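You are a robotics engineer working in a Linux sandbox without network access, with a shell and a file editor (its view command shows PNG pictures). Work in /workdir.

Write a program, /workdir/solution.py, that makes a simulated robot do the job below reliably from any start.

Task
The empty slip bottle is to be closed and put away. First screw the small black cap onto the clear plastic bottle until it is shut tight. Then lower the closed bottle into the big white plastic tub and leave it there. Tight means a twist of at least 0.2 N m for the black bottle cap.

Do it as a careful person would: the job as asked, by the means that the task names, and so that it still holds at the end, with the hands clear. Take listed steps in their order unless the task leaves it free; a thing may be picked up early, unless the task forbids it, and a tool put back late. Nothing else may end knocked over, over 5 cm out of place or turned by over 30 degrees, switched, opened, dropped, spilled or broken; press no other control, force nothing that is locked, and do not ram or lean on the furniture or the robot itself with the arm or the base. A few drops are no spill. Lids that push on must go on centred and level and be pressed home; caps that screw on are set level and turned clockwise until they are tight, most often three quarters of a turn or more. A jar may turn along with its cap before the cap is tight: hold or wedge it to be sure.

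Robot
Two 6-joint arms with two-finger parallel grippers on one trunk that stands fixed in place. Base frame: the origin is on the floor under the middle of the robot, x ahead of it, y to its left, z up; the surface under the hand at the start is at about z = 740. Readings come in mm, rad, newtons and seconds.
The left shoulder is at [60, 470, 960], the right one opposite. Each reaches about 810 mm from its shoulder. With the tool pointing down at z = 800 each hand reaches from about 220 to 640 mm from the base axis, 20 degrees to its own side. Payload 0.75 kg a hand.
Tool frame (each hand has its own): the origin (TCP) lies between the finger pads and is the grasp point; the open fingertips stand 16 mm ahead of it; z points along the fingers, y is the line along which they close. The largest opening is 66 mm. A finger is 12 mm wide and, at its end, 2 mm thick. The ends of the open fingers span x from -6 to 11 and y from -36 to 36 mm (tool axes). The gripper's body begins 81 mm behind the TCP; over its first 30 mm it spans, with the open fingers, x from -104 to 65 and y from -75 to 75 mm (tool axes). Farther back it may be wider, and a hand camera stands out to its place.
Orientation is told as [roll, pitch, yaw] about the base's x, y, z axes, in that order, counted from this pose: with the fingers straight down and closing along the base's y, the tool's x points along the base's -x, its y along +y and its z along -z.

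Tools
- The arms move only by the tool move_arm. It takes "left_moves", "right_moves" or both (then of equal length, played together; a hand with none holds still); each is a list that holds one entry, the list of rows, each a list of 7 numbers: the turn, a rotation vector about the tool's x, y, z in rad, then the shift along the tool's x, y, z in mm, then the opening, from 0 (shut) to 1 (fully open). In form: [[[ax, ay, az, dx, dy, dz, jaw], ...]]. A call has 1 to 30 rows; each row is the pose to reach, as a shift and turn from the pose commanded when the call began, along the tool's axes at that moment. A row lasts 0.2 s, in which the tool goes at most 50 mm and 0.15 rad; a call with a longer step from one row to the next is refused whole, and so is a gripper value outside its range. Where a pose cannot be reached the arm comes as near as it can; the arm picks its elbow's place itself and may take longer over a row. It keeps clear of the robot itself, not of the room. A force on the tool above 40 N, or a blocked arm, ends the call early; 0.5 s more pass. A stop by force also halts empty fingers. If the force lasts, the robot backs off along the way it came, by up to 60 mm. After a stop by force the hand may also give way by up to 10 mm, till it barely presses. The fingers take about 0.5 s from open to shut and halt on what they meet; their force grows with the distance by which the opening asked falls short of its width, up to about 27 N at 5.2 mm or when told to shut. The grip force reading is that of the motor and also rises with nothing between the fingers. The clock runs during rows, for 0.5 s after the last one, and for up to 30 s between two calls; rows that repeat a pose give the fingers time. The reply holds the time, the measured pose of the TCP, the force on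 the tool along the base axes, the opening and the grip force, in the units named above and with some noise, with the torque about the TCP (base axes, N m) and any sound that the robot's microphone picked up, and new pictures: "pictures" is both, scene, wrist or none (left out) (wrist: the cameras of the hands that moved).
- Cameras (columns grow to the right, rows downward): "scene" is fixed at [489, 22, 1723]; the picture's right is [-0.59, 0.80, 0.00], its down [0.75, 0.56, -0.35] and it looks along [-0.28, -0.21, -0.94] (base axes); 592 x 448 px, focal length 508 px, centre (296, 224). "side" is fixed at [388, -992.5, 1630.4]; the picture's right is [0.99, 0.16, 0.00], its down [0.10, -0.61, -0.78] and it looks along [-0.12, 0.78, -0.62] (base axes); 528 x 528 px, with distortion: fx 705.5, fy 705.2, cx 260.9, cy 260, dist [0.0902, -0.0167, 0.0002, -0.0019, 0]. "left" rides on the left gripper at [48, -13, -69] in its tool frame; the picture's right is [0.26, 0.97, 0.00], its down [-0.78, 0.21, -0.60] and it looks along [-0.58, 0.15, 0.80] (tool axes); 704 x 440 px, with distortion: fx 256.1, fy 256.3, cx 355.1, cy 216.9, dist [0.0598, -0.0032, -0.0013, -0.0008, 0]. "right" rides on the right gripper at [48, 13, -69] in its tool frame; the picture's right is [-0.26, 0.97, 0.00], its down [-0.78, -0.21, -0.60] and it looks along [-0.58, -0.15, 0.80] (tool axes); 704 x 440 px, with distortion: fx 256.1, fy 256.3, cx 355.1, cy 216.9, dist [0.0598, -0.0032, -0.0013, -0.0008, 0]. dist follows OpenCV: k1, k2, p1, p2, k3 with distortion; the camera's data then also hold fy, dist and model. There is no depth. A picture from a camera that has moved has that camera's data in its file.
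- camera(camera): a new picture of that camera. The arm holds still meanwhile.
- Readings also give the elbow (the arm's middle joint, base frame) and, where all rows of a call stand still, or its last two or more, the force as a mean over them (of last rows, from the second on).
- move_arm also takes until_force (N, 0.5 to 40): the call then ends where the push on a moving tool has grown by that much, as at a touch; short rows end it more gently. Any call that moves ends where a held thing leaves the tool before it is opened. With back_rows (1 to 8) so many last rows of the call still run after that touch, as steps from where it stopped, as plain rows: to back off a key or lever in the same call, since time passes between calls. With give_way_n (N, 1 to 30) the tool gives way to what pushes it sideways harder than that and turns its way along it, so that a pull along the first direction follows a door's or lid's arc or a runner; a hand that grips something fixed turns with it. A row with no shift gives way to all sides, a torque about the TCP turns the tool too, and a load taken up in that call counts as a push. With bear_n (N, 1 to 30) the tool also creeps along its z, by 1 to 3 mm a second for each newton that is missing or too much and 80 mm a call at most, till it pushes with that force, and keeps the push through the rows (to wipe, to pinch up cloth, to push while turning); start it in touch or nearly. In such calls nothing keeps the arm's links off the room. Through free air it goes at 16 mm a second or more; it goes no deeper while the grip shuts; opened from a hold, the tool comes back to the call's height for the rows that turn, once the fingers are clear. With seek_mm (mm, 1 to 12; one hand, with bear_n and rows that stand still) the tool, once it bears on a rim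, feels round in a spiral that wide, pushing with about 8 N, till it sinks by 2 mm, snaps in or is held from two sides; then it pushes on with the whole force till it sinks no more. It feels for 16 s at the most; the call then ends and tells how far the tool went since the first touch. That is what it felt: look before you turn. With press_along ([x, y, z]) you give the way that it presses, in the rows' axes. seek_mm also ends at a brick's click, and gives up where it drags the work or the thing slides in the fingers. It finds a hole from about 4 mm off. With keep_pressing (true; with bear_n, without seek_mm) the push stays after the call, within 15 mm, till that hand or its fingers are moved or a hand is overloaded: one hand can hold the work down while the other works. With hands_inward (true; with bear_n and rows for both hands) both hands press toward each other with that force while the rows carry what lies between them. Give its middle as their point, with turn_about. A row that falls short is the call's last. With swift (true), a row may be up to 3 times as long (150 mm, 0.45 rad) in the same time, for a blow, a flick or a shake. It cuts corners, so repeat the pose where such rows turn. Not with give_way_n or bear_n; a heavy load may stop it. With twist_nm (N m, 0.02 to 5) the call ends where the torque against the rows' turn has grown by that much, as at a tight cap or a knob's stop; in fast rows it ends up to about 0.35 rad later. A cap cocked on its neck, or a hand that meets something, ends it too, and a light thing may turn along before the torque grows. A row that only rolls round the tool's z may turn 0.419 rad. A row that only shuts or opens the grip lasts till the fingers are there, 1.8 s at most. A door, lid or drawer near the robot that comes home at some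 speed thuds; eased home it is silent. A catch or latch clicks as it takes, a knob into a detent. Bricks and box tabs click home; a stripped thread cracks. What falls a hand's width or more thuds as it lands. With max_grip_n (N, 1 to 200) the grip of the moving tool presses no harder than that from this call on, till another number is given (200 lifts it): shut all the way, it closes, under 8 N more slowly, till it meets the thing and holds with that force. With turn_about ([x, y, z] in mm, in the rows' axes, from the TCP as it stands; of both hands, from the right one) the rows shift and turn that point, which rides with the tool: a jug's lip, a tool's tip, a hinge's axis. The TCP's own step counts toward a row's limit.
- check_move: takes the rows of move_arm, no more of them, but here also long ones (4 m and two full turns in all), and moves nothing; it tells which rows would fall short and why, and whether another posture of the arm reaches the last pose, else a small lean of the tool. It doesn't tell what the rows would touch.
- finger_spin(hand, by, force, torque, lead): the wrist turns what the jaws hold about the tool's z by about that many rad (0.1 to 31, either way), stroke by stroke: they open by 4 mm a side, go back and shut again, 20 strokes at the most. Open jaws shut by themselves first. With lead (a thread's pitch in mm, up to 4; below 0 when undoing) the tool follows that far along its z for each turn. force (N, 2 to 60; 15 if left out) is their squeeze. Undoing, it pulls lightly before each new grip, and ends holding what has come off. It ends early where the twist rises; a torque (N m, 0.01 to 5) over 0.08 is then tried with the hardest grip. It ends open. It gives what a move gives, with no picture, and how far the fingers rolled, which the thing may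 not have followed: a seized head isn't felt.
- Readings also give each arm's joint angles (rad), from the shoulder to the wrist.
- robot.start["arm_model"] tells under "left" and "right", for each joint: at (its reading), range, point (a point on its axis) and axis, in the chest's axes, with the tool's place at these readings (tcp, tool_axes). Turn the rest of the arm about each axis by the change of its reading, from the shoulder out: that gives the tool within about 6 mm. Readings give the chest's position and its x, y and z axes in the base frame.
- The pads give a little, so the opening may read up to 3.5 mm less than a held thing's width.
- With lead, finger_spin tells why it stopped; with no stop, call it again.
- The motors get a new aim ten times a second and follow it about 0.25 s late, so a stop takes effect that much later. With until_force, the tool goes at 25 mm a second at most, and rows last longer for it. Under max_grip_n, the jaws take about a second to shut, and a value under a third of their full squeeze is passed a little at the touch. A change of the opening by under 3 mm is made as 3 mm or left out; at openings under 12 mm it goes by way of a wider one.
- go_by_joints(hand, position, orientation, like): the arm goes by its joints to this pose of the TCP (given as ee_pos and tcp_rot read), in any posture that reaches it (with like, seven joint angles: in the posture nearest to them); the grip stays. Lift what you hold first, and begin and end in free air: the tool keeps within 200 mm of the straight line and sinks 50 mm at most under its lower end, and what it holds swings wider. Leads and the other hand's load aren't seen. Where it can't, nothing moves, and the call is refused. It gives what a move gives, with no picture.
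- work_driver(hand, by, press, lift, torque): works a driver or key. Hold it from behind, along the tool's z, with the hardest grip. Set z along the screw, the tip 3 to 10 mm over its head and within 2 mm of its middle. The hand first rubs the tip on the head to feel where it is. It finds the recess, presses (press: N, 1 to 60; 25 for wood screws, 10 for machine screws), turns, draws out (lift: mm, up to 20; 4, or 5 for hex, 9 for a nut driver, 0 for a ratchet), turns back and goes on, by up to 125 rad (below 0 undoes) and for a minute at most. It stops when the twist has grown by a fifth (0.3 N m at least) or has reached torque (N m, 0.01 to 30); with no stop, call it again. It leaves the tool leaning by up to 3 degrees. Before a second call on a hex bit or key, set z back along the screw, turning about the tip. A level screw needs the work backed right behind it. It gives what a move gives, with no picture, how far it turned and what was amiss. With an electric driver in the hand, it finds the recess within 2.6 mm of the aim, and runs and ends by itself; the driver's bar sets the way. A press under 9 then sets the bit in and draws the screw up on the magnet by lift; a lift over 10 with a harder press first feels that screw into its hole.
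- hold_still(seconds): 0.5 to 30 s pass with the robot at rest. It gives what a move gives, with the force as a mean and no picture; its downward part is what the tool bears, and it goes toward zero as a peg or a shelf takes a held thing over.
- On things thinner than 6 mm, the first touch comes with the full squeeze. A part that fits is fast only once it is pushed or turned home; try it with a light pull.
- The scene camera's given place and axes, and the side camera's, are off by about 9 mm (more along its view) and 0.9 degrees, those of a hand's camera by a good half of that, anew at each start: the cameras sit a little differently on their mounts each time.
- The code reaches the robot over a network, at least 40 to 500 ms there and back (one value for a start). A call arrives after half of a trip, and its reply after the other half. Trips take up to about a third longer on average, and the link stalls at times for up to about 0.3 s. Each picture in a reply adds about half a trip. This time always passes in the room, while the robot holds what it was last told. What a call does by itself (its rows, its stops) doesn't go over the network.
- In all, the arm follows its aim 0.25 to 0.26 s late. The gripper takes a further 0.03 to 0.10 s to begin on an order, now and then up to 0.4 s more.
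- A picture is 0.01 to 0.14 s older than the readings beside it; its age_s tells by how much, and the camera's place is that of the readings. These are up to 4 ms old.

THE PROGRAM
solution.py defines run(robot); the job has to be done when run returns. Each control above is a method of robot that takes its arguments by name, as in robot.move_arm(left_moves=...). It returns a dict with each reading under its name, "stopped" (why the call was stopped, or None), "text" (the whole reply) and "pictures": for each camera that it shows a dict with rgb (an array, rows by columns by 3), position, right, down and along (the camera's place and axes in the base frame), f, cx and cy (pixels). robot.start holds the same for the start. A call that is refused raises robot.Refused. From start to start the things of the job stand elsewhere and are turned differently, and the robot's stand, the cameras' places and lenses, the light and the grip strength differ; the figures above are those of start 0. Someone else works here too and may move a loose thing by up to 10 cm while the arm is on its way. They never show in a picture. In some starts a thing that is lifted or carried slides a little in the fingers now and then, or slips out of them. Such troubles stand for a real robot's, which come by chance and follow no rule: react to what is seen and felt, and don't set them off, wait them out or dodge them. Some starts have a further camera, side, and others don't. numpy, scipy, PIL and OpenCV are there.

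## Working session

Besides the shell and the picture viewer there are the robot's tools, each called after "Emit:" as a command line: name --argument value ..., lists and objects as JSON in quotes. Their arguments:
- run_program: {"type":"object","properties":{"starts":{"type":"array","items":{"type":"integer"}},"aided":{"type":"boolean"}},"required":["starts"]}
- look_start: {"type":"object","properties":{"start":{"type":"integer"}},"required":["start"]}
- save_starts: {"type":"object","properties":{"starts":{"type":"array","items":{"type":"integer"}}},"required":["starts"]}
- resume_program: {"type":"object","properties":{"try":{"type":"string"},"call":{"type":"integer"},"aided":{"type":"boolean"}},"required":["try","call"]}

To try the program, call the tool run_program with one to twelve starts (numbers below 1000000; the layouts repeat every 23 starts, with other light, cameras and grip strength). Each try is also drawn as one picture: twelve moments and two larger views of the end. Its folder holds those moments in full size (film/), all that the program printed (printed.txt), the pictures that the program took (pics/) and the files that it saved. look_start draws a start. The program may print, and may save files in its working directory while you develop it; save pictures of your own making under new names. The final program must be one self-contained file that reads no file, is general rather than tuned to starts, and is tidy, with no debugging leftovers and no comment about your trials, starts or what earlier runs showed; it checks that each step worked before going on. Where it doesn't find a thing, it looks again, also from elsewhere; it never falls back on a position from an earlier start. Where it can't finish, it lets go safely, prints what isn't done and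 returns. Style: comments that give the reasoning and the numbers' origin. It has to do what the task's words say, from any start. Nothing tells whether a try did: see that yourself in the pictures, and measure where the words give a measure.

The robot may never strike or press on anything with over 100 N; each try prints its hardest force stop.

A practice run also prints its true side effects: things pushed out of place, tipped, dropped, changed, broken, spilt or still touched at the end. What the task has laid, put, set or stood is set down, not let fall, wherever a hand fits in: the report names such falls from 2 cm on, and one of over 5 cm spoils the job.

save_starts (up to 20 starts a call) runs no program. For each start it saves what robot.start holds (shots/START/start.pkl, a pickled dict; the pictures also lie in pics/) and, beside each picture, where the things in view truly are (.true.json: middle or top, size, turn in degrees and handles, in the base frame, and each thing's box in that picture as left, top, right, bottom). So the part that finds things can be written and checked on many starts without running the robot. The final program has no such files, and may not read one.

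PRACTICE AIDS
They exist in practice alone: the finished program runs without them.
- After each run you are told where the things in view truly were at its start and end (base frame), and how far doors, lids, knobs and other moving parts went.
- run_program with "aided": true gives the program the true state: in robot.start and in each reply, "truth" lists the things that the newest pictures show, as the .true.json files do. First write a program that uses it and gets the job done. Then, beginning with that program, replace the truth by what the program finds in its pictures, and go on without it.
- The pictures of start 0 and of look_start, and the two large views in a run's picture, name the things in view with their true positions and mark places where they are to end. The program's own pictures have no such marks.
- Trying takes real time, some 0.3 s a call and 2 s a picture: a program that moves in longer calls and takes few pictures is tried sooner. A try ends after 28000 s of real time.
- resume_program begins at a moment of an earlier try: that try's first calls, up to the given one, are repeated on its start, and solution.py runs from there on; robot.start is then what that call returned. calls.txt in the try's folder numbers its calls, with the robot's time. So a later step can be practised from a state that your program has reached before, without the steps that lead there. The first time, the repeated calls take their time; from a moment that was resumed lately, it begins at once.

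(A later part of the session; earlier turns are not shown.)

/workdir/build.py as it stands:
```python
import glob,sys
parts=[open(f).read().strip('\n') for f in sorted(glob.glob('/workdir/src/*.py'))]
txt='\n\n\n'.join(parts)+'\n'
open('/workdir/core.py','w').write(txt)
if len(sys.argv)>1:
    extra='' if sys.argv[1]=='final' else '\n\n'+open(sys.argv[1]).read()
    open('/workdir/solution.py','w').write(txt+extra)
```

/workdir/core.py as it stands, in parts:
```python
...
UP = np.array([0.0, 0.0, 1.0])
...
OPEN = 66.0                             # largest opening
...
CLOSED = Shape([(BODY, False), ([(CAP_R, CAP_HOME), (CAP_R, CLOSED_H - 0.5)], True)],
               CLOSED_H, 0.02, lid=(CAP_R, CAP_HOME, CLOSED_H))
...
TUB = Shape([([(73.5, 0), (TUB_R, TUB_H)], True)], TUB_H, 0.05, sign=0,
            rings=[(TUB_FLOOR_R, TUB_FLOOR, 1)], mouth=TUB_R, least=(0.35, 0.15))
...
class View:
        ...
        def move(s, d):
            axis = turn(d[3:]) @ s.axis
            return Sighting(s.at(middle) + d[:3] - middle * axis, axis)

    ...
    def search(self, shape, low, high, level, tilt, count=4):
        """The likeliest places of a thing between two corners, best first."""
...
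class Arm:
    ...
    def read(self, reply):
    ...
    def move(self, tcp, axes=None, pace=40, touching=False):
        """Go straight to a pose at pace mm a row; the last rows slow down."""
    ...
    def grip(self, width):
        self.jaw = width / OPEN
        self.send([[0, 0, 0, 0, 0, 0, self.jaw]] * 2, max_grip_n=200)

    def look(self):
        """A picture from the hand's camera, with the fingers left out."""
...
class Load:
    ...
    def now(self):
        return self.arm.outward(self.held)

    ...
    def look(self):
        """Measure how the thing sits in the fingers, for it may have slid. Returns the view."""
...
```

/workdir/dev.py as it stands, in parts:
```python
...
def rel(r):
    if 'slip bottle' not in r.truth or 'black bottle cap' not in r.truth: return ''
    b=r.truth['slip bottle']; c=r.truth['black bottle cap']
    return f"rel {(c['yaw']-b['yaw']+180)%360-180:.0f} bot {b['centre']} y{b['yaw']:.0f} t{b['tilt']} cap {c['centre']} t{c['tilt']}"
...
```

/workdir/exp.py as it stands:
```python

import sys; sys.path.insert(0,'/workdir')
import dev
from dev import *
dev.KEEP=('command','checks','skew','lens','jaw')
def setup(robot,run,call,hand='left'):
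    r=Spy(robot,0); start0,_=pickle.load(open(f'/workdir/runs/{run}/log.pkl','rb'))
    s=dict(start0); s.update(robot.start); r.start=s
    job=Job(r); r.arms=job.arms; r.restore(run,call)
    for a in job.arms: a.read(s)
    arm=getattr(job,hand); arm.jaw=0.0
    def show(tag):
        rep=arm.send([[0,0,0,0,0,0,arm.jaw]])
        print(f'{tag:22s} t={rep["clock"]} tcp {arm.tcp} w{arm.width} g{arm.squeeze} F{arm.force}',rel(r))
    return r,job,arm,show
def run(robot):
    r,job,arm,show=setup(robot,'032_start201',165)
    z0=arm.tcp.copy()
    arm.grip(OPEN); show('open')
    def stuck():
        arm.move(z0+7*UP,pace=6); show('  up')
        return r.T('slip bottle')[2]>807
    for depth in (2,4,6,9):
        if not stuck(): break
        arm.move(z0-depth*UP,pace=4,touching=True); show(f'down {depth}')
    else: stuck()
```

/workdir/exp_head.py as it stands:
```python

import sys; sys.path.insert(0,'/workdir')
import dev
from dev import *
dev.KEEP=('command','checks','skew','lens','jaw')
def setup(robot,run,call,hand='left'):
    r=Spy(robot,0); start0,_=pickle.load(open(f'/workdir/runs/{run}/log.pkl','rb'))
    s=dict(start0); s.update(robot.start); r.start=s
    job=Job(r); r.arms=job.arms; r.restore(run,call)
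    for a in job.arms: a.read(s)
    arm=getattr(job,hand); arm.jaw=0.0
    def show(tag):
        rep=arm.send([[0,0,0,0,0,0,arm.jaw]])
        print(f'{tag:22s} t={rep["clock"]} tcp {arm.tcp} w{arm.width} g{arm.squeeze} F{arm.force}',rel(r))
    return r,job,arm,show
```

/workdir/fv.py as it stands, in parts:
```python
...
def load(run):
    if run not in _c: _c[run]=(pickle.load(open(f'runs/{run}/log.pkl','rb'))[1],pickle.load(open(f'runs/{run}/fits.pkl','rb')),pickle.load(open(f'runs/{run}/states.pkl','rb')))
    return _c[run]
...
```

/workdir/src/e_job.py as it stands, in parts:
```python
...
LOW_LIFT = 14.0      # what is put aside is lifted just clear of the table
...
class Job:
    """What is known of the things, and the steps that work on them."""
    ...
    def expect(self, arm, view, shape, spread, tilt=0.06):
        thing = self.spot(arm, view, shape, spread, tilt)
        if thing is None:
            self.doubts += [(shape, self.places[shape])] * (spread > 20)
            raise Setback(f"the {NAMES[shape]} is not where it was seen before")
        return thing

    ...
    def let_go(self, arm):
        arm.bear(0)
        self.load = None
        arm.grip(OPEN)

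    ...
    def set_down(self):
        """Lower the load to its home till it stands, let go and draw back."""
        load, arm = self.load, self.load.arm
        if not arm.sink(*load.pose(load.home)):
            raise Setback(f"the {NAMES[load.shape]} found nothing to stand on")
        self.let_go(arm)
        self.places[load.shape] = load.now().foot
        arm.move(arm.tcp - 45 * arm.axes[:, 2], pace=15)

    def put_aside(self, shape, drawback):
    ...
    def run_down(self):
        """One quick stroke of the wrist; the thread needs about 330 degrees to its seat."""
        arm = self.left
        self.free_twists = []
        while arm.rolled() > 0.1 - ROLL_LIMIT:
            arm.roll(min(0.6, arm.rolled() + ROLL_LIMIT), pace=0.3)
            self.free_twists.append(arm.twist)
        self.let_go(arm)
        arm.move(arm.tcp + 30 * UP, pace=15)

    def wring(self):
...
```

```bash
cd /workdir && sed -n '/^\[83\] survey/,/^\[117\] survey/p' runs/032_start201/printed.txt | grep -aE "load|spot BOT \[|sink|bear" | tail -20 | cut -c1-250; python3 - <<'E'
import pickle,glob,numpy as np
np.set_printoptions(precision=1,suppress=True,linewidth=220)
import re
print()
for d in sorted(glob.glob('runs/0[23]*_start*')):
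    txt=open(f'{d}/printed.txt',errors='ignore').read().split('\n')
    for k,l in enumerate(txt):
        if ' sink ' in l and k+1<len(txt) and 'bear 12' in txt[k+1] and 'spot BOT' in txt[k-1]:
            f=lambda s:np.array([float(x) for x in s.replace(',',' ').split()])
            miss=f(re.search(r'miss \[(.*?)\]',l)[1]); m=re.search(r'bot \[(.*?)\].*cap \[(.*?)\] t(\d+)',txt[k-1])
            if not m: continue
            b,c=f(m[1]),f(m[2]); rad=(b[:2]-[60,470]); rad/=np.linalg.norm(rad); tan=np.array([-rad[1],rad[0]])
            print(d[5:],'bot',b[:2],'true off r,t %.1f %.1f'%((c-b)[:2]@rad,(c-b)[:2]@tan),'tilt',m[3],'gap',c[2]-8-869,'miss r,t,z %.1f %.1f %.1f'%(miss[:2]@rad,miss[:2]@tan,miss[2]))
E
```

```text
  [87] l spot BOT [251.  -28.5 737. ] tool [-87.8 -90.2 192.3] tilt [1.8 1.1] s0.73/0.55 skew [-2.7  3.3] tcp [308.3  81.8 930.3] rel -93 bot [252.0, -22.0, 804.0] y27 t0 cap [309.0, 88.0, 747.0] t0
  [89] l spot BOT [247.7 -23.6 740.2] tool [-83.9 -89.7 107.7] tilt [ 0.2 -0.1] s0.82/0.30 skew [-2.4  3.6] tcp [311.7  80.8 848.4] rel -93 bot [252.0, -22.0, 804.0] y27 t0 cap [309.0, 88.0, 747.0] t0
  [96] load CAP tool [-2.3  0.  20.2] tilt [ 0.9 -1.2] s0.92/0.74 w38.1
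  [100] load CAP tool [-2.1  0.4 20.2] tilt [0.7 1.4] s0.89/0.74 w38.1
  [100] l spot BOT [249.7 -28.6 733.9] tool [ -6.2  -9.3 201.6] tilt [ 2.  -2.6] s0.87/0.80 skew [-1.8  5.1] tcp [247.4 -25.8 935.8] rel 71 bot [252.0, -22.0, 804.0] y27 t0 cap [247.0, -19.0, 928.0] t3
  [102] load CAP tool [-2.   0.4 20. ] tilt [0.7 1.5] s0.93/0.74 w38.1
  [102] l spot BOT [249.6 -28.9 735. ] tool [ -5.   -0.4 172.3] tilt [ 0.4 -0.7] s0.80/0.72 skew [-2.1  5.5] tcp [250.6 -31.9 907.3] rel 71 bot [252.0, -22.0, 804.0] y27 t0 cap [250.0, -24.0, 899.0] t1
  [104] load CAP tool [-2.   0.4 20.1] tilt [0.8 1.6] s0.93/0.74 w38.1
  [104] l spot BOT [249.4 -29.  735.6] tool [ -3.    0.3 162.5] tilt [-0.  -0.2] s0.80/0.69 skew [-2.3  5.7] tcp [249.8 -31.2 898.1] rel 71 bot [252.0, -22.0, 804.0] y27 t0 cap [250.0, -24.0, 890.0] t2
  [106] load CAP tool [-2.   0.4 20. ] tilt [0.7 1.5] s0.92/0.74 w38.1
  [106] l spot BOT [250.1 -29.1 735.4] tool [ -2.8   0.1 154.6] tilt [-0.2 -0.3] s0.80/0.68 skew [-2.4  5.5] tcp [249.8 -31.2 890. ] rel 71 bot [252.0, -22.0, 804.0] y27 t0 cap [250.0, -24.0, 882.0] t2
  [107] sink True miss [ 0.3 -2.4  7.3] F [ 1.7 -9.  17.4]
  [108] bear 12.0 F [-1.   2.5 14.7] tcp [250.8 -33.2 884.6]
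  [116] load CAP tool [-2.5  0.  19.9] tilt [ 0.8 -3.6] s0.90/0.73 w38.1

022_start105 bot [407.  94.] true off r,t 0.0 0.0 tilt 2 gap 6.0 miss r,t,z 0.7 0.3 -1.2
022_start106 bot [305.  12.] true off r,t -0.9 0.5 tilt 2 gap 4.0 miss r,t,z 1.1 -1.4 -0.4
022_start107 bot [302.  -7.] true off r,t 0.0 0.0 tilt 2 gap 6.0 miss r,t,z 3.7 0.0 -0.6
023_start113 bot [440. 135.] true off r,t -1.3 1.5 tilt 3 gap 4.0 miss r,t,z 1.1 0.4 -0.4
024_start114 bot [265.  40.] true off r,t 0.4 0.9 tilt 2 gap 3.0 miss r,t,z 2.3 -1.7 -0.5
024_start115 bot [330.  -5.] true off r,t 0.9 -0.5 tilt 1 gap 4.0 miss r,t,z 1.8 -0.8 0.0
024_start116 bot [312.   5.] true off r,t -1.3 1.8 tilt 2 gap 5.0 miss r,t,z 0.8 -0.7 -1.0
024_start117 bot [494. 180.] true off r,t -1.4 0.3 tilt 2 gap 4.0 miss r,t,z 0.8 0.2 -0.6
024_start118 bot [323.  16.] true off r,t -0.4 1.4 tilt 1 gap 6.0 miss r,t,z 1.8 -0.3 -0.7
024_start119 bot [384.  29.] true off r,t -0.8 0.6 tilt 1 gap 4.0 miss r,t,z 1.7 -0.2 -0.8
024_start120 bot [252. -31.] true off r,t -0.6 1.3 tilt 2 gap 5.0 miss r,t,z 1.8 -1.7 -0.9
024_start121 bot [290.  23.] true off r,t -0.4 1.3 tilt 3 gap 4.0 miss r,t,z 3.0 0.1 -0.7
024_start122 bot [258. -21.] true off r,t -1.5 1.7 tilt 2 gap 5.0 miss r,t,z 2.0 -0.2 -1.1
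024_start123 bot [303.  -3.] true off r,t -0.9 0.5 tilt 3 gap 5.0 miss r,t,z 2.3 -0.2 -0.9
024_start124 bot [315.  -1.] true off r,t 0.5 0.9 tilt 2 gap 3.0 miss r,t,z 2.0 -0.7 -0.5
024_start125 bot [384.  66.] true off r,t -0.8 0.6 tilt 0 gap 3.0 miss r,t,z 0.6 -0.2 -0.6
025_start114 bot [265.  40.] true off r,t -0.5 1.3 tilt 2 gap 5.0 miss r,t,z 0.6 -0.5 -0.3
025_start119 bot [384.  29.] true off r,t -0.2 1.4 tilt 3 gap 6.0 miss r,t,z 2.8 -0.2 -0.2
025_start137 bot [265.  40.] true off r,t -0.9 0.4 tilt 1 gap 4.0 miss r,t,z 1.6 -0.6 -0.5
025_start142 bot [303.  21.] true off r,t 0.0 0.0 tilt 1 gap 4.0 miss r,t,z 2.5 -1.6 -0.3
025_start160 bot [265.  40.] true off r,t -1.4 1.8 tilt 2 gap 5.0 miss r,t,z 1.7 0.1 -0.7
025_start165 bot [384.  29.] true off r,t -0.8 0.6 tilt 1 gap 4.0 miss r,t,z -0.2 -0.5 -0.1
026_start165 bot [384.  29.] true off r,t -0.8 0.6 tilt 1 gap 4.0 miss r,t,z 0.2 0.2 -0.4
027_start114 bot [265.  40.] true off r,t -1.8 0.9 tilt 0 gap 4.0 miss r,t,z 0.4 0.4 -0.6
027_start119 bot [384.  29.] true off r,t 0.0 0.0 tilt 0 gap 5.0 miss r,t,z 1.7 -0.0 -0.5
027_start137 bot [265.  40.] true off r,t -0.5 1.3 tilt 2 gap 4.0 miss r,t,z 2.1 -0.2 -0.3
027_start142 bot [304.  21.] true off r,t -0.9 0.5 tilt 3 gap 7.0 miss r,t,z 0.1 -0.0 0.2
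030_start205 bot [440. 135.] true off r,t -0.8 -0.7 tilt 2 gap 0.0 miss r,t,z 2.5 -0.4 1.5
031_start117 bot [494. 180.] true off r,t -1.4 0.3 tilt 3 gap 4.0 miss r,t,z 0.7 0.0 -0.3
031_start125 bot [383.  67.] true off r,t -1.4 -0.2 tilt 1 gap 1.0 miss r,t,z 1.7 0.0 -0.6
031_start201 bot [250. -21.] true off r,t 0.2 -2.2 tilt 2 gap 4.0 miss r,t,z 2.9 -0.3 5.9
031_start201 bot [251. -23.] true off r,t 0.2 -2.2 tilt 6 gap 5.0 miss r,t,z 2.2 -0.4 0.5
031_start205 bot [440. 135.] true off r,t -1.4 0.1 tilt 2 gap -1.0 miss r,t,z 2.2 -0.6 1.3
032_start114 bot [265.  39.] true off r,t -0.5 1.3 tilt 2 gap 3.0 miss r,t,z 2.0 -0.5 -0.6
032_start201 bot [252. -22.] true off r,t 1.1 -2.6 tilt 2 gap 5.0 miss r,t,z 2.3 -0.6 7.3
032_start201 bot [252. -23.] true off r,t 0.6 -1.3 tilt 2 gap 5.0 miss r,t,z 0.4 -0.1 0.2
```

```bash
cd /workdir && python3 - <<'E'
p='src/e_job.py'; s=open(p).read()
def sub(old,new):
    global s
    assert s.count(old)==1,(s.count(old),old); s=s.replace(old,new)
sub('''        arm.grip(OPEN)

    def take(''','''        arm.grip(OPEN)

    def leave(self, arm, shape):
        """Open the fingers round a standing thing, see that it stays behind, and draw back.

        So light a thing can cling to one open finger and rise with it. The hand then goes
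        down again and a little farther: the thing is stopped, and the finger wipes off it.
        """
        self.let_go(arm)
        low, stand = arm.tcp, self.places[shape]
        for dip in (2, 3, 4, 4, 4):
            arm.move(low - LOW_LIFT * arm.axes[:, 2], pace=6)
            thing = self.spot(arm, arm.look(), shape, 20, 0.06)
            if thing and thing.foot[2] < stand[2] + LOW_LIFT / 2:
                break
            self.places[shape] = stand
            arm.move(low - dip * UP, pace=4, touching=True)
        arm.move(low - 45 * arm.axes[:, 2], pace=15)

    def take(''')
sub('''        self.let_go(arm)
        self.places[load.shape] = load.now().foot
        arm.move(arm.tcp - 45 * arm.axes[:, 2], pace=15)
''','''        self.places[load.shape] = load.now().foot
        self.leave(arm, load.shape)
''')
sub('''        """Lower the load to its home till it stands, let go and draw back."""''','''        """Lower the load to its home till it stands, and leave it there."""''')
sub('''            self.free_twists.append(arm.twist)
        self.let_go(arm)
        arm.move(arm.tcp + 30 * UP, pace=15)
''','''            self.free_twists.append(arm.twist)
        self.leave(arm, CLOSED)
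''')
sub('''                self.let_go(arm)
                arm.move(arm.tcp + 30 * UP, pace=15)
''','''                self.leave(arm, CLOSED)
''')
open(p,'w').write(s)
E
cat > exp1.py <<'E'
def run(robot):
    r,job,arm,show=setup(robot,'032_start201',165)
    job.bottle=CLOSED; job.places={CLOSED:np.array([250.9,-30.2,735.2]),TUB:np.array([482.,-289,739])}
    sp=Job.spot
    def spot(self,arm,view,shape,*a):
        t=sp(self,arm,view,shape,*a); print('spot',t and (t.foot,round(t.score,2),round(t.share,2)),'tcp',arm.tcp,r.last['clock'],rel(r)); return t
    Job.spot=spot
    arm.bear=lambda f:None
    job.leave(arm,CLOSED); show('left')
    job.expect(arm,arm.look(),CLOSED,20)
E
cat exp_head.py exp1.py > exp.py && python3 build.py exp.py
```

```text
(no output)
```

Emit:
resume_program --try "032_start201" --call 165 --aided true

```text
start 201: the program ran to its end; ended at 400 s after 9 calls; force stops 0; side effects: none; picture: runs/037_start201/film.png
truly, at the start (base frame, mm): slip bottle middle [425.0, -44.0, 804.0], turned 15.0 degrees; reclaim tub middle [485.0, -288.0, 805.0], turned 98.0 degrees; black bottle cap middle [310.0, 90.0, 747.0], turned -90.0 degrees; wire scoring tool middle [423.0, 209.0, 746.0], turned -86.0 degrees
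truly, at the end (base frame, mm): slip bottle middle [262.0, -16.0, 804.0], turned 31.0 degrees; reclaim tub middle [485.0, -288.0, 805.0], turned 98.0 degrees; black bottle cap middle [262.0, -16.0, 865.0], turned -136.0 degrees; wire scoring tool middle [423.0, 209.0, 746.0], turned -86.0 degrees
spot (array([261.7, -24.9, 751.3]), np.float64(0.8), np.float64(0.92)) tcp [251.9 -33.7 888.4] 388.6 rel -166 bot [262.0, -18.0, 820.0] y29 t1 cap [262.0, -19.0, 881.0] t1
spot (array([261.6, -22.4, 735.3]), np.float64(0.9), np.float64(0.97)) tcp [251.7 -33.5 889.9] 395.4 rel -167 bot [262.0, -16.0, 804.0] y31 t0 cap [262.0, -16.0, 865.0] t0
left                   t=399.2 tcp [251.2 -34.1 919.2] w65.5 g0.1 F[ 0.8 -0.1 -8.1] rel -167 bot [262.0, -16.0, 804.0] y31 t0 cap [262.0, -16.0, 865.0] t0
spot (array([261.2, -22.7, 735.2]), np.float64(0.89), np.float64(1.0)) tcp [251.1 -34.2 919.6] 400.0 rel -167 bot [262.0, -16.0, 804.0] y31 t0 cap [262.0, -16.0, 865.0] t0
```

```bash
cd /workdir; ls; wc -l src/*.py; cat build.py; cat src/e_job.py
```

```text
__pycache__
build.py
cal.pkl
cases.txt
claim
core.py
core_old.py
crop.py
dev.py
ev.py
ev1.py
exp.py
exp1.py
exp_head.py
fing.pkl
fing.py
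fing2.py
fit0.py
fv.py
geo.py
inj.py
kin.py
lay.py
ld.py
ld2.py
ld3.py
ld4.py
ld5.py
lib0.py
ls_truth.py
mont.py
ms.py
old
pics
pool.py
prof.py
replay.py
runs
rv.py
shots
sm.py
solution.py
src
start0
t1.py
t10.py
t11.py
t12.py
t2.py
t205.py
t3.py
t4.py
t5.py
t6.py
t7.py
t8.py
t9.py
tile.py
tw.py
v
v205.pkl
viz.py
wrap.py
wrap_inj.py
wrap_noside.py
x1.py
x2.py
x3.py
x4.py
x5.py
x6.py
x_cock.py
x_tw.py
z1.py
z2.py
z3.py
z4.py
z5.py
   62 src/a_head.py
  365 src/b_vision.py
  269 src/c_arm.py
  155 src/d_plan.py
  452 src/e_job.py
 1303 total
import glob,sys
parts=[open(f).read().strip('\n') for f in sorted(glob.glob('/workdir/src/*.py'))]
txt='\n\n\n'.join(parts)+'\n'
open('/workdir/core.py','w').write(txt)
if len(sys.argv)>1:
    extra='' if sys.argv[1]=='final' else '\n\n'+open(sys.argv[1]).read()
    open('/workdir/solution.py','w').write(txt+extra)
# ---------------------------------------------------------------------------------------
# The job.
# ---------------------------------------------------------------------------------------

TABLE_LOW, TABLE_HIGH = (200, -450), (660, 340)   # all that the hands can get at
# Where a hand waits, and its roll there that turns its camera to the middle of the table.
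ASIDE = {"left": ((270, 400, 1080), -0.9), "right": ((270, -430, 1080), 0.9)}
# Where the hands look from, in turn.
OUTLOOKS = [{"left": (285, 130, 1060), "right": (285, -170, 1060)},
            {"left": (330, 330, 1030), "right": (330, -370, 1030)},
            {"left": (390, 170, 1020), "right": (390, -210, 1020)},
            {"left": (210, 200, 1080), "right": (210, -240, 1080)}]
CLEAR_Z = 930.0      # a TCP at this height passes 40 mm over all three things
LOW_LIFT = 14.0      # what is put aside is lifted just clear of the table
CAP_SEATED = 122.0   # the cap's lower edge over the bottle's foot, as the thread takes it
# The table holds the bottle with about 0.012 N m for each N of pressure. The arm stops by
# itself at a reading of 40 N, of which the joints' friction can make up 9.
RUN_FORCE, TIGHTEN_FORCE = 12.0, 31.0
# 0.2 N m is asked for. The mean of five readings is good to 0.02 N m.
SURE_TWIST, LEAST_TWIST = 0.28, 0.21


class Job:
    """What is known of the things, and the steps that work on them."""

    def __init__(self, robot):
        self.robot = robot
        self.left, self.right = self.arms = [Arm(robot, name) for name in ("left", "right")]
        self.cameras = [name for name in ("scene", "side") if name in robot.start["pictures"]]
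        self.bottle = BOTTLE    # becomes CLOSED once the cap sits on it
        self.places = {}        # shape: foot
        self.doubts = []        # shapes and places at which a close look showed nothing
        self.views = []
        self.surveys = 0
        self.load = None
        self.free_twists = []   # twist readings with the thread running free
        self.twist = 0.0        # the greatest twist that the thread has been given
        self.stowed = False

    def others(self, shape):
        return {other: foot for other, foot in self.places.items() if other is not shape}

    def outline(self, shape):
        sunk = shape is CLOSED and in_tub(self.places[CLOSED], self.places[TUB])
        return CAP_ON_TOP if sunk else shape

    # Looking ------------------------------------------------------------------------------

    def glance(self, votes):
        """Search a new picture of each camera for these things. Returns those that it misses."""
        views = [View(self.robot.camera(camera=name)["pictures"][name]) for name in self.cameras]
        tilts = [0.02] * len(views) + [0.06] * len(self.arms)   # the cameras' errors
        views += [self.load.look() if self.load and arm is self.load.arm else arm.look()
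                  for arm in self.arms]
        self.views = views + self.views[:len(views)]
        missing = []
        for shape, found in votes.items():
            found += [view.search(shape, TABLE_LOW, TABLE_HIGH, TABLE_Z, tilt)
                      for view, tilt in zip(views, tilts)]
            place = self.agree(shape, found)
            if place is None:
                missing.append(NAMES[shape])
            else:
                self.places[shape] = place
        return missing

    def survey(self):
        """Find the things that stand on the table, looking from more places if need be."""
        votes = {shape: [] for shape in [self.bottle, TUB, CAP][:3 if self.bottle is BOTTLE else 2]
                 if not (self.load and shape is self.load.shape)}
        self.views = []
        for _ in OUTLOOKS:
            outlook = OUTLOOKS[self.surveys % len(OUTLOOKS)]
            self.surveys += 1
            for arm in self.arms:
                self.travel(arm, np.array(outlook[arm.name], float), DOWNWARD)
            missing = self.glance(votes)
            if not missing:
                return
        raise Setback(f"the {' and the '.join(missing)} cannot be seen")

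    def agree(self, shape, votes):
        """The place on which the views agree, to within their errors of about 40 mm."""
        def support(centre):
            backers = [max((s for s in found if flat(s.foot - centre) < 55),
                           key=Sighting.merit, default=Sighting(centre, UP)) for found in votes]
            weights = np.array([max(s.merit() - 0.35, 1e-6) for s in backers])
            place = on_table(weights @ [s.foot for s in backers] / weights.sum())
            doubts = sum(what is shape and flat(place - foot) < 45 for what, foot in self.doubts)
            return weights.sum() * 0.6 ** doubts, weights.sum(), place

        ranked = sorted((support(s.foot) for found in votes for s in found), key=lambda r: -r[0])
        return ranked[0][2] if ranked and ranked[0][1] > 0.45 else None

    def spot(self, arm, view, shape, spread, tilt):
        """A standing thing, which should be within spread of where it was last seen."""
        place, outline = self.places[shape], self.outline(shape)
        found = [view.fit(outline, Sighting(place, UP), (8, 8, 8), tilt)] if spread <= 20 else []
        if not found or found[0].score < SOUND_SCORE:
            found += view.search(outline, place[:2] - spread, place[:2] + spread, place[2], tilt)
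        if not found:
            return None
        # The readings are off by 0.1 rad at most; a fit that leans more, or that has strayed
        # far, has more likely caught other edges.
        thing = max(found, key=lambda s: s.merit() - 3 * angle(s.axis, UP) ** 2
                    - (flat(s.foot - place) / 200) ** 2)
        foot = thing.moved(*arm.righting(thing)).foot
        if (not outline.shows(thing) or angle(thing.axis, UP) > 0.2
                or flat(foot - place) > 1.5 * spread or abs(foot[2] - TABLE_Z) > 30):
            return None
        self.places[shape] = foot
        return arm.level(view, thing)

    def expect(self, arm, view, shape, spread, tilt=0.06):
        thing = self.spot(arm, view, shape, spread, tilt)
        if thing is None:
            self.doubts += [(shape, self.places[shape])] * (spread > 20)
            raise Setback(f"the {NAMES[shape]} is not where it was seen before")
        return thing

    # Taking and putting -------------------------------------------------------------------

    def travel(self, arm, tcp, axes, roll=0.0):
        """Go over all things to a pose whose roll is about as given."""
        if arm.tcp[2] < CLEAR_Z - 15:   # back along the fingers, as the hand has come
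            arm.move(arm.tcp + arm.axes[:, 2] * (CLEAR_Z - arm.tcp[2]) / arm.axes[2, 2], pace=25)
        if abs(arm.rolled() - roll) > 1.5:   # the shortest turn might cross the joint's stop
            arm.roll(arm.rolled() - roll)
        if np.linalg.norm(tcp - arm.tcp) > 10 or angle(axes[:, 0], arm.axes[:, 0]) > 0.15:
            arm.move(tcp, axes)

    def step_aside(self, arm):
        place, roll = ASIDE[arm.name]
        self.travel(arm, np.array(place, float), arm.facing(place, roll=roll), roll)

    def reach_for(self, arm, shape, lean=0.0, roll=0.0):
        """Bring the open fingers round a thing, looking again after each step toward it."""
        self.step_aside(self.right if arm is self.left else self.left)
        axes = arm.facing(self.places[shape], lean, roll)

        def aim(back):
            return grip_tcp(shape, self.places[shape], axes) - back * axes[:, 2]

        backs = [HOVER, 28, 0]
        if shape is CAP:   # first over the top of the bottle, which may stand next to it
            backs = [(CLEAR_Z - aim(0)[2]) / np.cos(lean), 90, 32, 0]
        self.travel(arm, aim(backs[0]), axes, roll)
        offset = np.zeros(3)
        # A near miss is tried again from above: a reversal of the shoulder would overshoot.
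        for step, back in enumerate(backs + [15, 0] * 2):
            if step:
                arm.move(aim(back) + offset, axes, pace=20 if back else 8, touching=not back)
            view, spread = arm.look(), 15 if step else 45
            # The flat cap tells the upright badly; the bottle does if it is in view.
            tilt = 0.02 if step else 0.06
            if shape is CAP and self.spot(arm, view, BOTTLE, 45, tilt):
                tilt = 0.01
            thing = self.expect(arm, view, shape, spread, tilt)
            if clearance(aim(0), axes, self.others(shape)) < 6:
                raise Setback(f"something stands too near the {NAMES[shape]}")
            if not back:
                miss = aim(0) - arm.tcp
                if (np.abs(axes.T @ miss) < (2, 3, 2.5)).all():   # the fingers centre it along y
                    return thing
                offset += np.clip(0.6 * miss, -3, 3)
        if (np.abs(axes.T @ miss) > (4, 6, 4.5)).any():
            raise Setback(f"the hand did not get round the {NAMES[shape]}")
        return thing

    def close_on(self, arm, shape, thing):
        """Shut the fingers. They read 33 mm on the bare neck and 38.5 mm on the cap."""
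        load = Load(arm, shape, self.outline(shape), thing)
        arm.grip(0)
        if shape is CLOSED and 30 < arm.width < 35:
            self.bottle, self.twist, self.places = BOTTLE, 0.0, {}
        if abs(arm.width - (33 if shape is BOTTLE else 38.5)) > 3.5:
            raise Setback(f"the fingers shut to {arm.width:.0f} mm, not on the {NAMES[shape]}")
        self.load = load

    def let_go(self, arm):
        arm.bear(0)
        self.load = None
        arm.grip(OPEN)

    def leave(self, arm, shape):
        """Open the fingers round a standing thing, see that it stays behind, and draw back.

        So light a thing can cling to one open finger and rise with it. The hand then goes
        down again and a little farther: the thing is stopped, and the finger wipes off it.
        """
        self.let_go(arm)
        low, stand = arm.tcp, self.places[shape]
        for dip in (2, 3, 4, 4, 4):
            arm.move(low - LOW_LIFT * arm.axes[:, 2], pace=6)
            thing = self.spot(arm, arm.look(), shape, 20, 0.06)
            if thing and thing.foot[2] < stand[2] + LOW_LIFT / 2:
                break
            self.places[shape] = stand
            arm.move(low - dip * UP, pace=4, touching=True)
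        arm.move(low - 45 * arm.axes[:, 2], pace=15)

    def take(self, arm, shape, lean=0.0, roll=0.0):
        """Grip a thing, lift it clear of the table and see that it came along."""
        self.close_on(arm, shape, self.reach_for(arm, shape, lean, roll))
        lifted = arm.tcp + LOW_LIFT * UP
        for _ in range(3):   # the grip may have left the arm under strain
            arm.move(lifted, pace=6)
            if arm.tcp[2] > lifted[2] - 5:
                break
        self.load.look()
        if self.load.now().foot[2] < self.load.home[2] + 3:
            self.twist = 0.0   # a cap that comes up without its bottle is not tight
            raise Setback(f"the {NAMES[shape]} did not come up with the hand")
        return self.load

    def set_down(self):
        """Lower the load to its home till it stands, and leave it there."""
        load, arm = self.load, self.load.arm
        if not arm.sink(*load.pose(load.home)):
            raise Setback(f"the {NAMES[load.shape]} found nothing to stand on")
        self.places[load.shape] = load.now().foot
        self.leave(arm, load.shape)

    def put_aside(self, shape, drawback):
        """Move a thing over the table to the place with the least drawback."""
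        arm, hold, place = shift_plan(self.arms, shape, on_table(self.places[shape]),
                                      self.others(shape), self.views, drawback)
        load = self.take(arm, shape, *hold)
        load.home = np.r_[place[:2], load.home[2]]
        load.carry(load.home + LOW_LIFT * UP, pace=14)
        load.look()
        self.set_down()
        self.expect(arm, arm.look(), shape, 15)

    # Closing ------------------------------------------------------------------------------

    def spare_reach(self, shape, foot, rise):
        """How much farther out the upright left hand could still work on a thing."""
        axes = self.left.facing(foot)
        return EASY_STRETCH - self.left.stretch(grip_tcp(shape, foot + rise * UP, axes), axes)

    def stow_drawback(self, place):
        plan = stow_plan(self.arms, place, on_table(self.places[TUB]))
        return 250 + flat(place - self.places[TUB]) if plan is None else 150 * plan[1][0]

    def arrange(self):
        """Have cap and bottle where the upright left hand gets at them, and not too close."""
        def apart(place, other):
            # 130 mm leave the hand's rail, 75 mm to a side, 20 mm from the bottle.
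            gap = flat(place - self.places[other]) if other in self.places else np.inf
            return 20 * max(0, 130 - gap)

        def for_cap(place):
            return 20 * max(0, 20 - self.spare_reach(CAP, place, 165)) + apart(place, BOTTLE)

        def for_bottle(place):
            return (20 * max(0, 15 - self.spare_reach(self.bottle, place, HOVER))
                    + apart(place, CAP) + self.stow_drawback(place))

        for _ in range(4):
            loose = CAP in self.places
            if loose and self.spare_reach(CAP, self.places[CAP], 165) < 0:
                self.put_aside(CAP, for_cap)
            elif (self.spare_reach(self.bottle, self.places[self.bottle], HOVER) < 0
                  or loose and cap_roll(self.left, self.places[CAP], self.others(CAP))[1] < 18):
                self.put_aside(self.bottle, for_bottle)
            else:
                return
        raise Setback("cap and bottle could not be brought within reach")

    def set_cap(self):
        """Pick up the cap and lower it onto the neck, with the wrist wound up for a full turn."""
        arm = self.left
        cap = self.take(arm, CAP, roll=cap_roll(arm, self.places[CAP], self.others(CAP))[0])
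        axes = arm.facing(self.places[BOTTLE], roll=ROLL_LIMIT)

        def aim(height):
            return self.places[BOTTLE] + height * UP - axes @ cap.held.foot

        self.travel(arm, aim(BOTTLE_H + 45), axes, ROLL_LIMIT)
        self.expect(arm, cap.look(), BOTTLE, 45)
        for _ in range(6):
            # Coming from above each time keeps the joints' friction the same way round.
            for gap in (24, 14, 5):
                if (angle(cap.held.axis, -UP) > 0.14 or flat(cap.held.foot) > 5
                        or cap.held.foot[2] > 28):
                    raise Setback("the cap sits askew in the fingers")
                arm.move(aim(BOTTLE_H + gap), axes, pace=8)
                bottle = self.expect(arm, cap.look(), BOTTLE, 12, 0.03)
            if flat(cap.now().foot - bottle.at(BOTTLE_H)) < 1.3:
                break
        else:
            raise Setback("the cap could not be centred over the neck")
        stopped = arm.sink(aim(CAP_SEATED), axes, beyond=5, steps=1)
        arm.bear(RUN_FORCE)
        # On the neck's rim it would stay 8 mm higher, and beside it nothing would stop it.
        # Either may tip it in the fingers, so it is then put back and gripped level again.
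        if not stopped or abs(arm.tcp[2] - aim(CAP_SEATED)[2]) > 4:
            arm.move(np.r_[arm.tcp[:2], aim(BOTTLE_H + 20)[2]], pace=5, touching=True)
            raise Setback("the cap did not go down over the neck")
        self.load, self.bottle = None, CLOSED
        self.places = {CLOSED: self.places[BOTTLE], TUB: self.places[TUB]}

    def run_down(self):
        """One quick stroke of the wrist; the thread needs about 330 degrees to its seat."""
        arm = self.left
        self.free_twists = []
        while arm.rolled() > 0.1 - ROLL_LIMIT:
            arm.roll(min(0.6, arm.rolled() + ROLL_LIMIT), pace=0.3)
            self.free_twists.append(arm.twist)
        self.leave(arm, CLOSED)

    def wring(self):
        """One slow stroke in short steps, pressing ever harder, with the twist read at each."""
        arm = self.left
        idle = np.median(self.free_twists or [0.1])   # friction of the wrist and the free thread
        # The pads carry 1.05 to 1.3 times their squeeze before they slide down the cap, and
        # after 10 mm of that they would rub on the bottle and spoil the measurement.
        press, lowest = min(TIGHTEN_FORCE - 4, 1.05 * arm.squeeze), arm.tcp[2] - 6
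        twists, firm = [], 0
        arm.bear(press)
        while self.twist < SURE_TWIST and arm.rolled() > 0.2 - ROLL_LIMIT and arm.tcp[2] > lowest:
            arm.roll(0.2, pace=0.1)
            if arm.force[2] < press / 3:   # an overload between two calls is not reported
                arm.lose_command()
                return
            twists.append(arm.twist - idle)
            self.twist = max(self.twist, sum(twists[-5:]) / 5)
            firm += twists[-1] > 0.14
            if firm >= 5 and self.twist < SURE_TWIST:
                press, firm = min(press + 2, TIGHTEN_FORCE), 0
                arm.bear(press)

    def tighten(self):
        """Turn the cap till the twist is well over what is asked.

        The thread keeps the greatest twist it has had, so it does no harm if the bottle
        slips round on the table; that is also what keeps the thread from being stripped.
        """
        arm = self.left
        for enough in (0.25, 0.23, 0.22, LEAST_TWIST):
            self.close_on(arm, CLOSED, self.reach_for(arm, CLOSED, roll=ROLL_LIMIT))
            standing = arm.tcp[2]
            with suppress(Halt):   # a stop by force only ends this stroke
                self.wring()
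            arm.bear(0)
            if arm.tcp[2] > standing + 4:   # after an overload the hand may lift the bottle
                self.set_down()
            else:
                self.leave(arm, CLOSED)
            self.expect(arm, arm.look(), CLOSED, 20)
            if self.twist > enough:
                print(f"The cap is tight: it has had a twist of {self.twist:.2f} N m.")
                return
        raise Setback("the cap did not get tight")

    # Putting away -------------------------------------------------------------------------

    def stow(self):
        """Lift the bottle by its cap and stand it in the middle of the tub."""
        for _ in range(3):
            tub = on_table(self.places[TUB])
            plan = stow_plan(self.arms, self.places[CLOSED], tub)
            if plan:
                break
            self.put_aside(CLOSED, self.stow_drawback)
        else:
            raise Setback("no hand reaches both the bottle and the tub")
        arm, hold = plan
        bottle = self.take(arm, CLOSED, *hold)
        self.glance({TUB: []})   # the bottle is to pass close by its rim
        if flat(self.places[TUB] - tub) > 45:   # more than two glances differ by
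            raise Setback("the tub has been moved")
        bottle.carry(before_tub(bottle.home, tub), pace=25)
        self.places[TUB], bottle.outline = tub, CAP_ON_TOP
        # The camera of a leaning hand looks ahead; standing back keeps half the rim in view.
        back = -150 * arm.axes[:, 2] * [1, 1, 0]
        for shift, spread in ((back, 60), (back / 2 - 15 * UP, 15)):
            bottle.carry(self.places[TUB] + OVER_RIM * UP + shift)
            self.expect(arm, bottle.look(), TUB, spread, 0.02)
        bottle.home = self.places[TUB] + TUB_FLOOR * UP
        bottle.carry(bottle.home + 20 * UP)
        bottle.look()
        self.set_down()
        self.expect(arm, arm.look(), CLOSED, 15, 0.02)
        self.stowed = True
        print("The closed bottle stands in the tub.")

    # The whole ----------------------------------------------------------------------------

    def put_back(self):
        load = self.load
        way = load.now().foot - load.home
        if flat(way) > 40 and way[2] > 60:
            # Whatever was not found may have been moved to where the load came from.
            with suppress(Setback):
                self.survey() if load.shape is CAP else self.glance({TUB: []})
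            others = self.others(load.shape)
            load.home = vacancy(load, others, self.views)
            load.carry(over(load.shape, load.home, others))
        if np.linalg.norm(way) > 1.5 * LOW_LIFT:
            load.carry(load.home + LOW_LIFT * UP)
        self.set_down()

    def empty_hands(self):
        if self.load and self.load.arm.width > 25:
            self.put_back()
        self.load = None
        for arm in self.arms:
            if arm.jaw < 1:
                self.let_go(arm)

    def work(self):
        self.empty_hands()
        self.survey()
        if self.twist < LEAST_TWIST:
            self.arrange()
            if self.bottle is BOTTLE:
                self.set_cap()
                self.run_down()
            self.tighten()
        self.stow()

    def withdraw(self):
        """However far the job has got, end with the hands empty and clear."""
        troubles = Setback, self.robot.Refused
        with suppress(*troubles):
            self.empty_hands()
        for arm in self.arms:
            if self.load and arm is self.load.arm:   # as a last resort, straight down
                with suppress(*troubles):
                    arm.sink(arm.tcp, arm.axes, beyond=10, steps=30)
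            with suppress(*troubles):
                if arm.jaw < 1:
                    self.let_go(arm)
                self.step_aside(arm)


def run(robot):
    job = Job(robot)
    for _ in range(10):
        try:
            job.work()
        except (Setback, robot.Refused) as why:
            print(f"Setback: {why}")
        if job.stowed:
            break
    job.withdraw()
    if job.twist < LEAST_TWIST:
        print("Not done: the cap is not screwed on tight.")
    if not job.stowed:
        print("Not done: the bottle has not been stood in the tub.")
```

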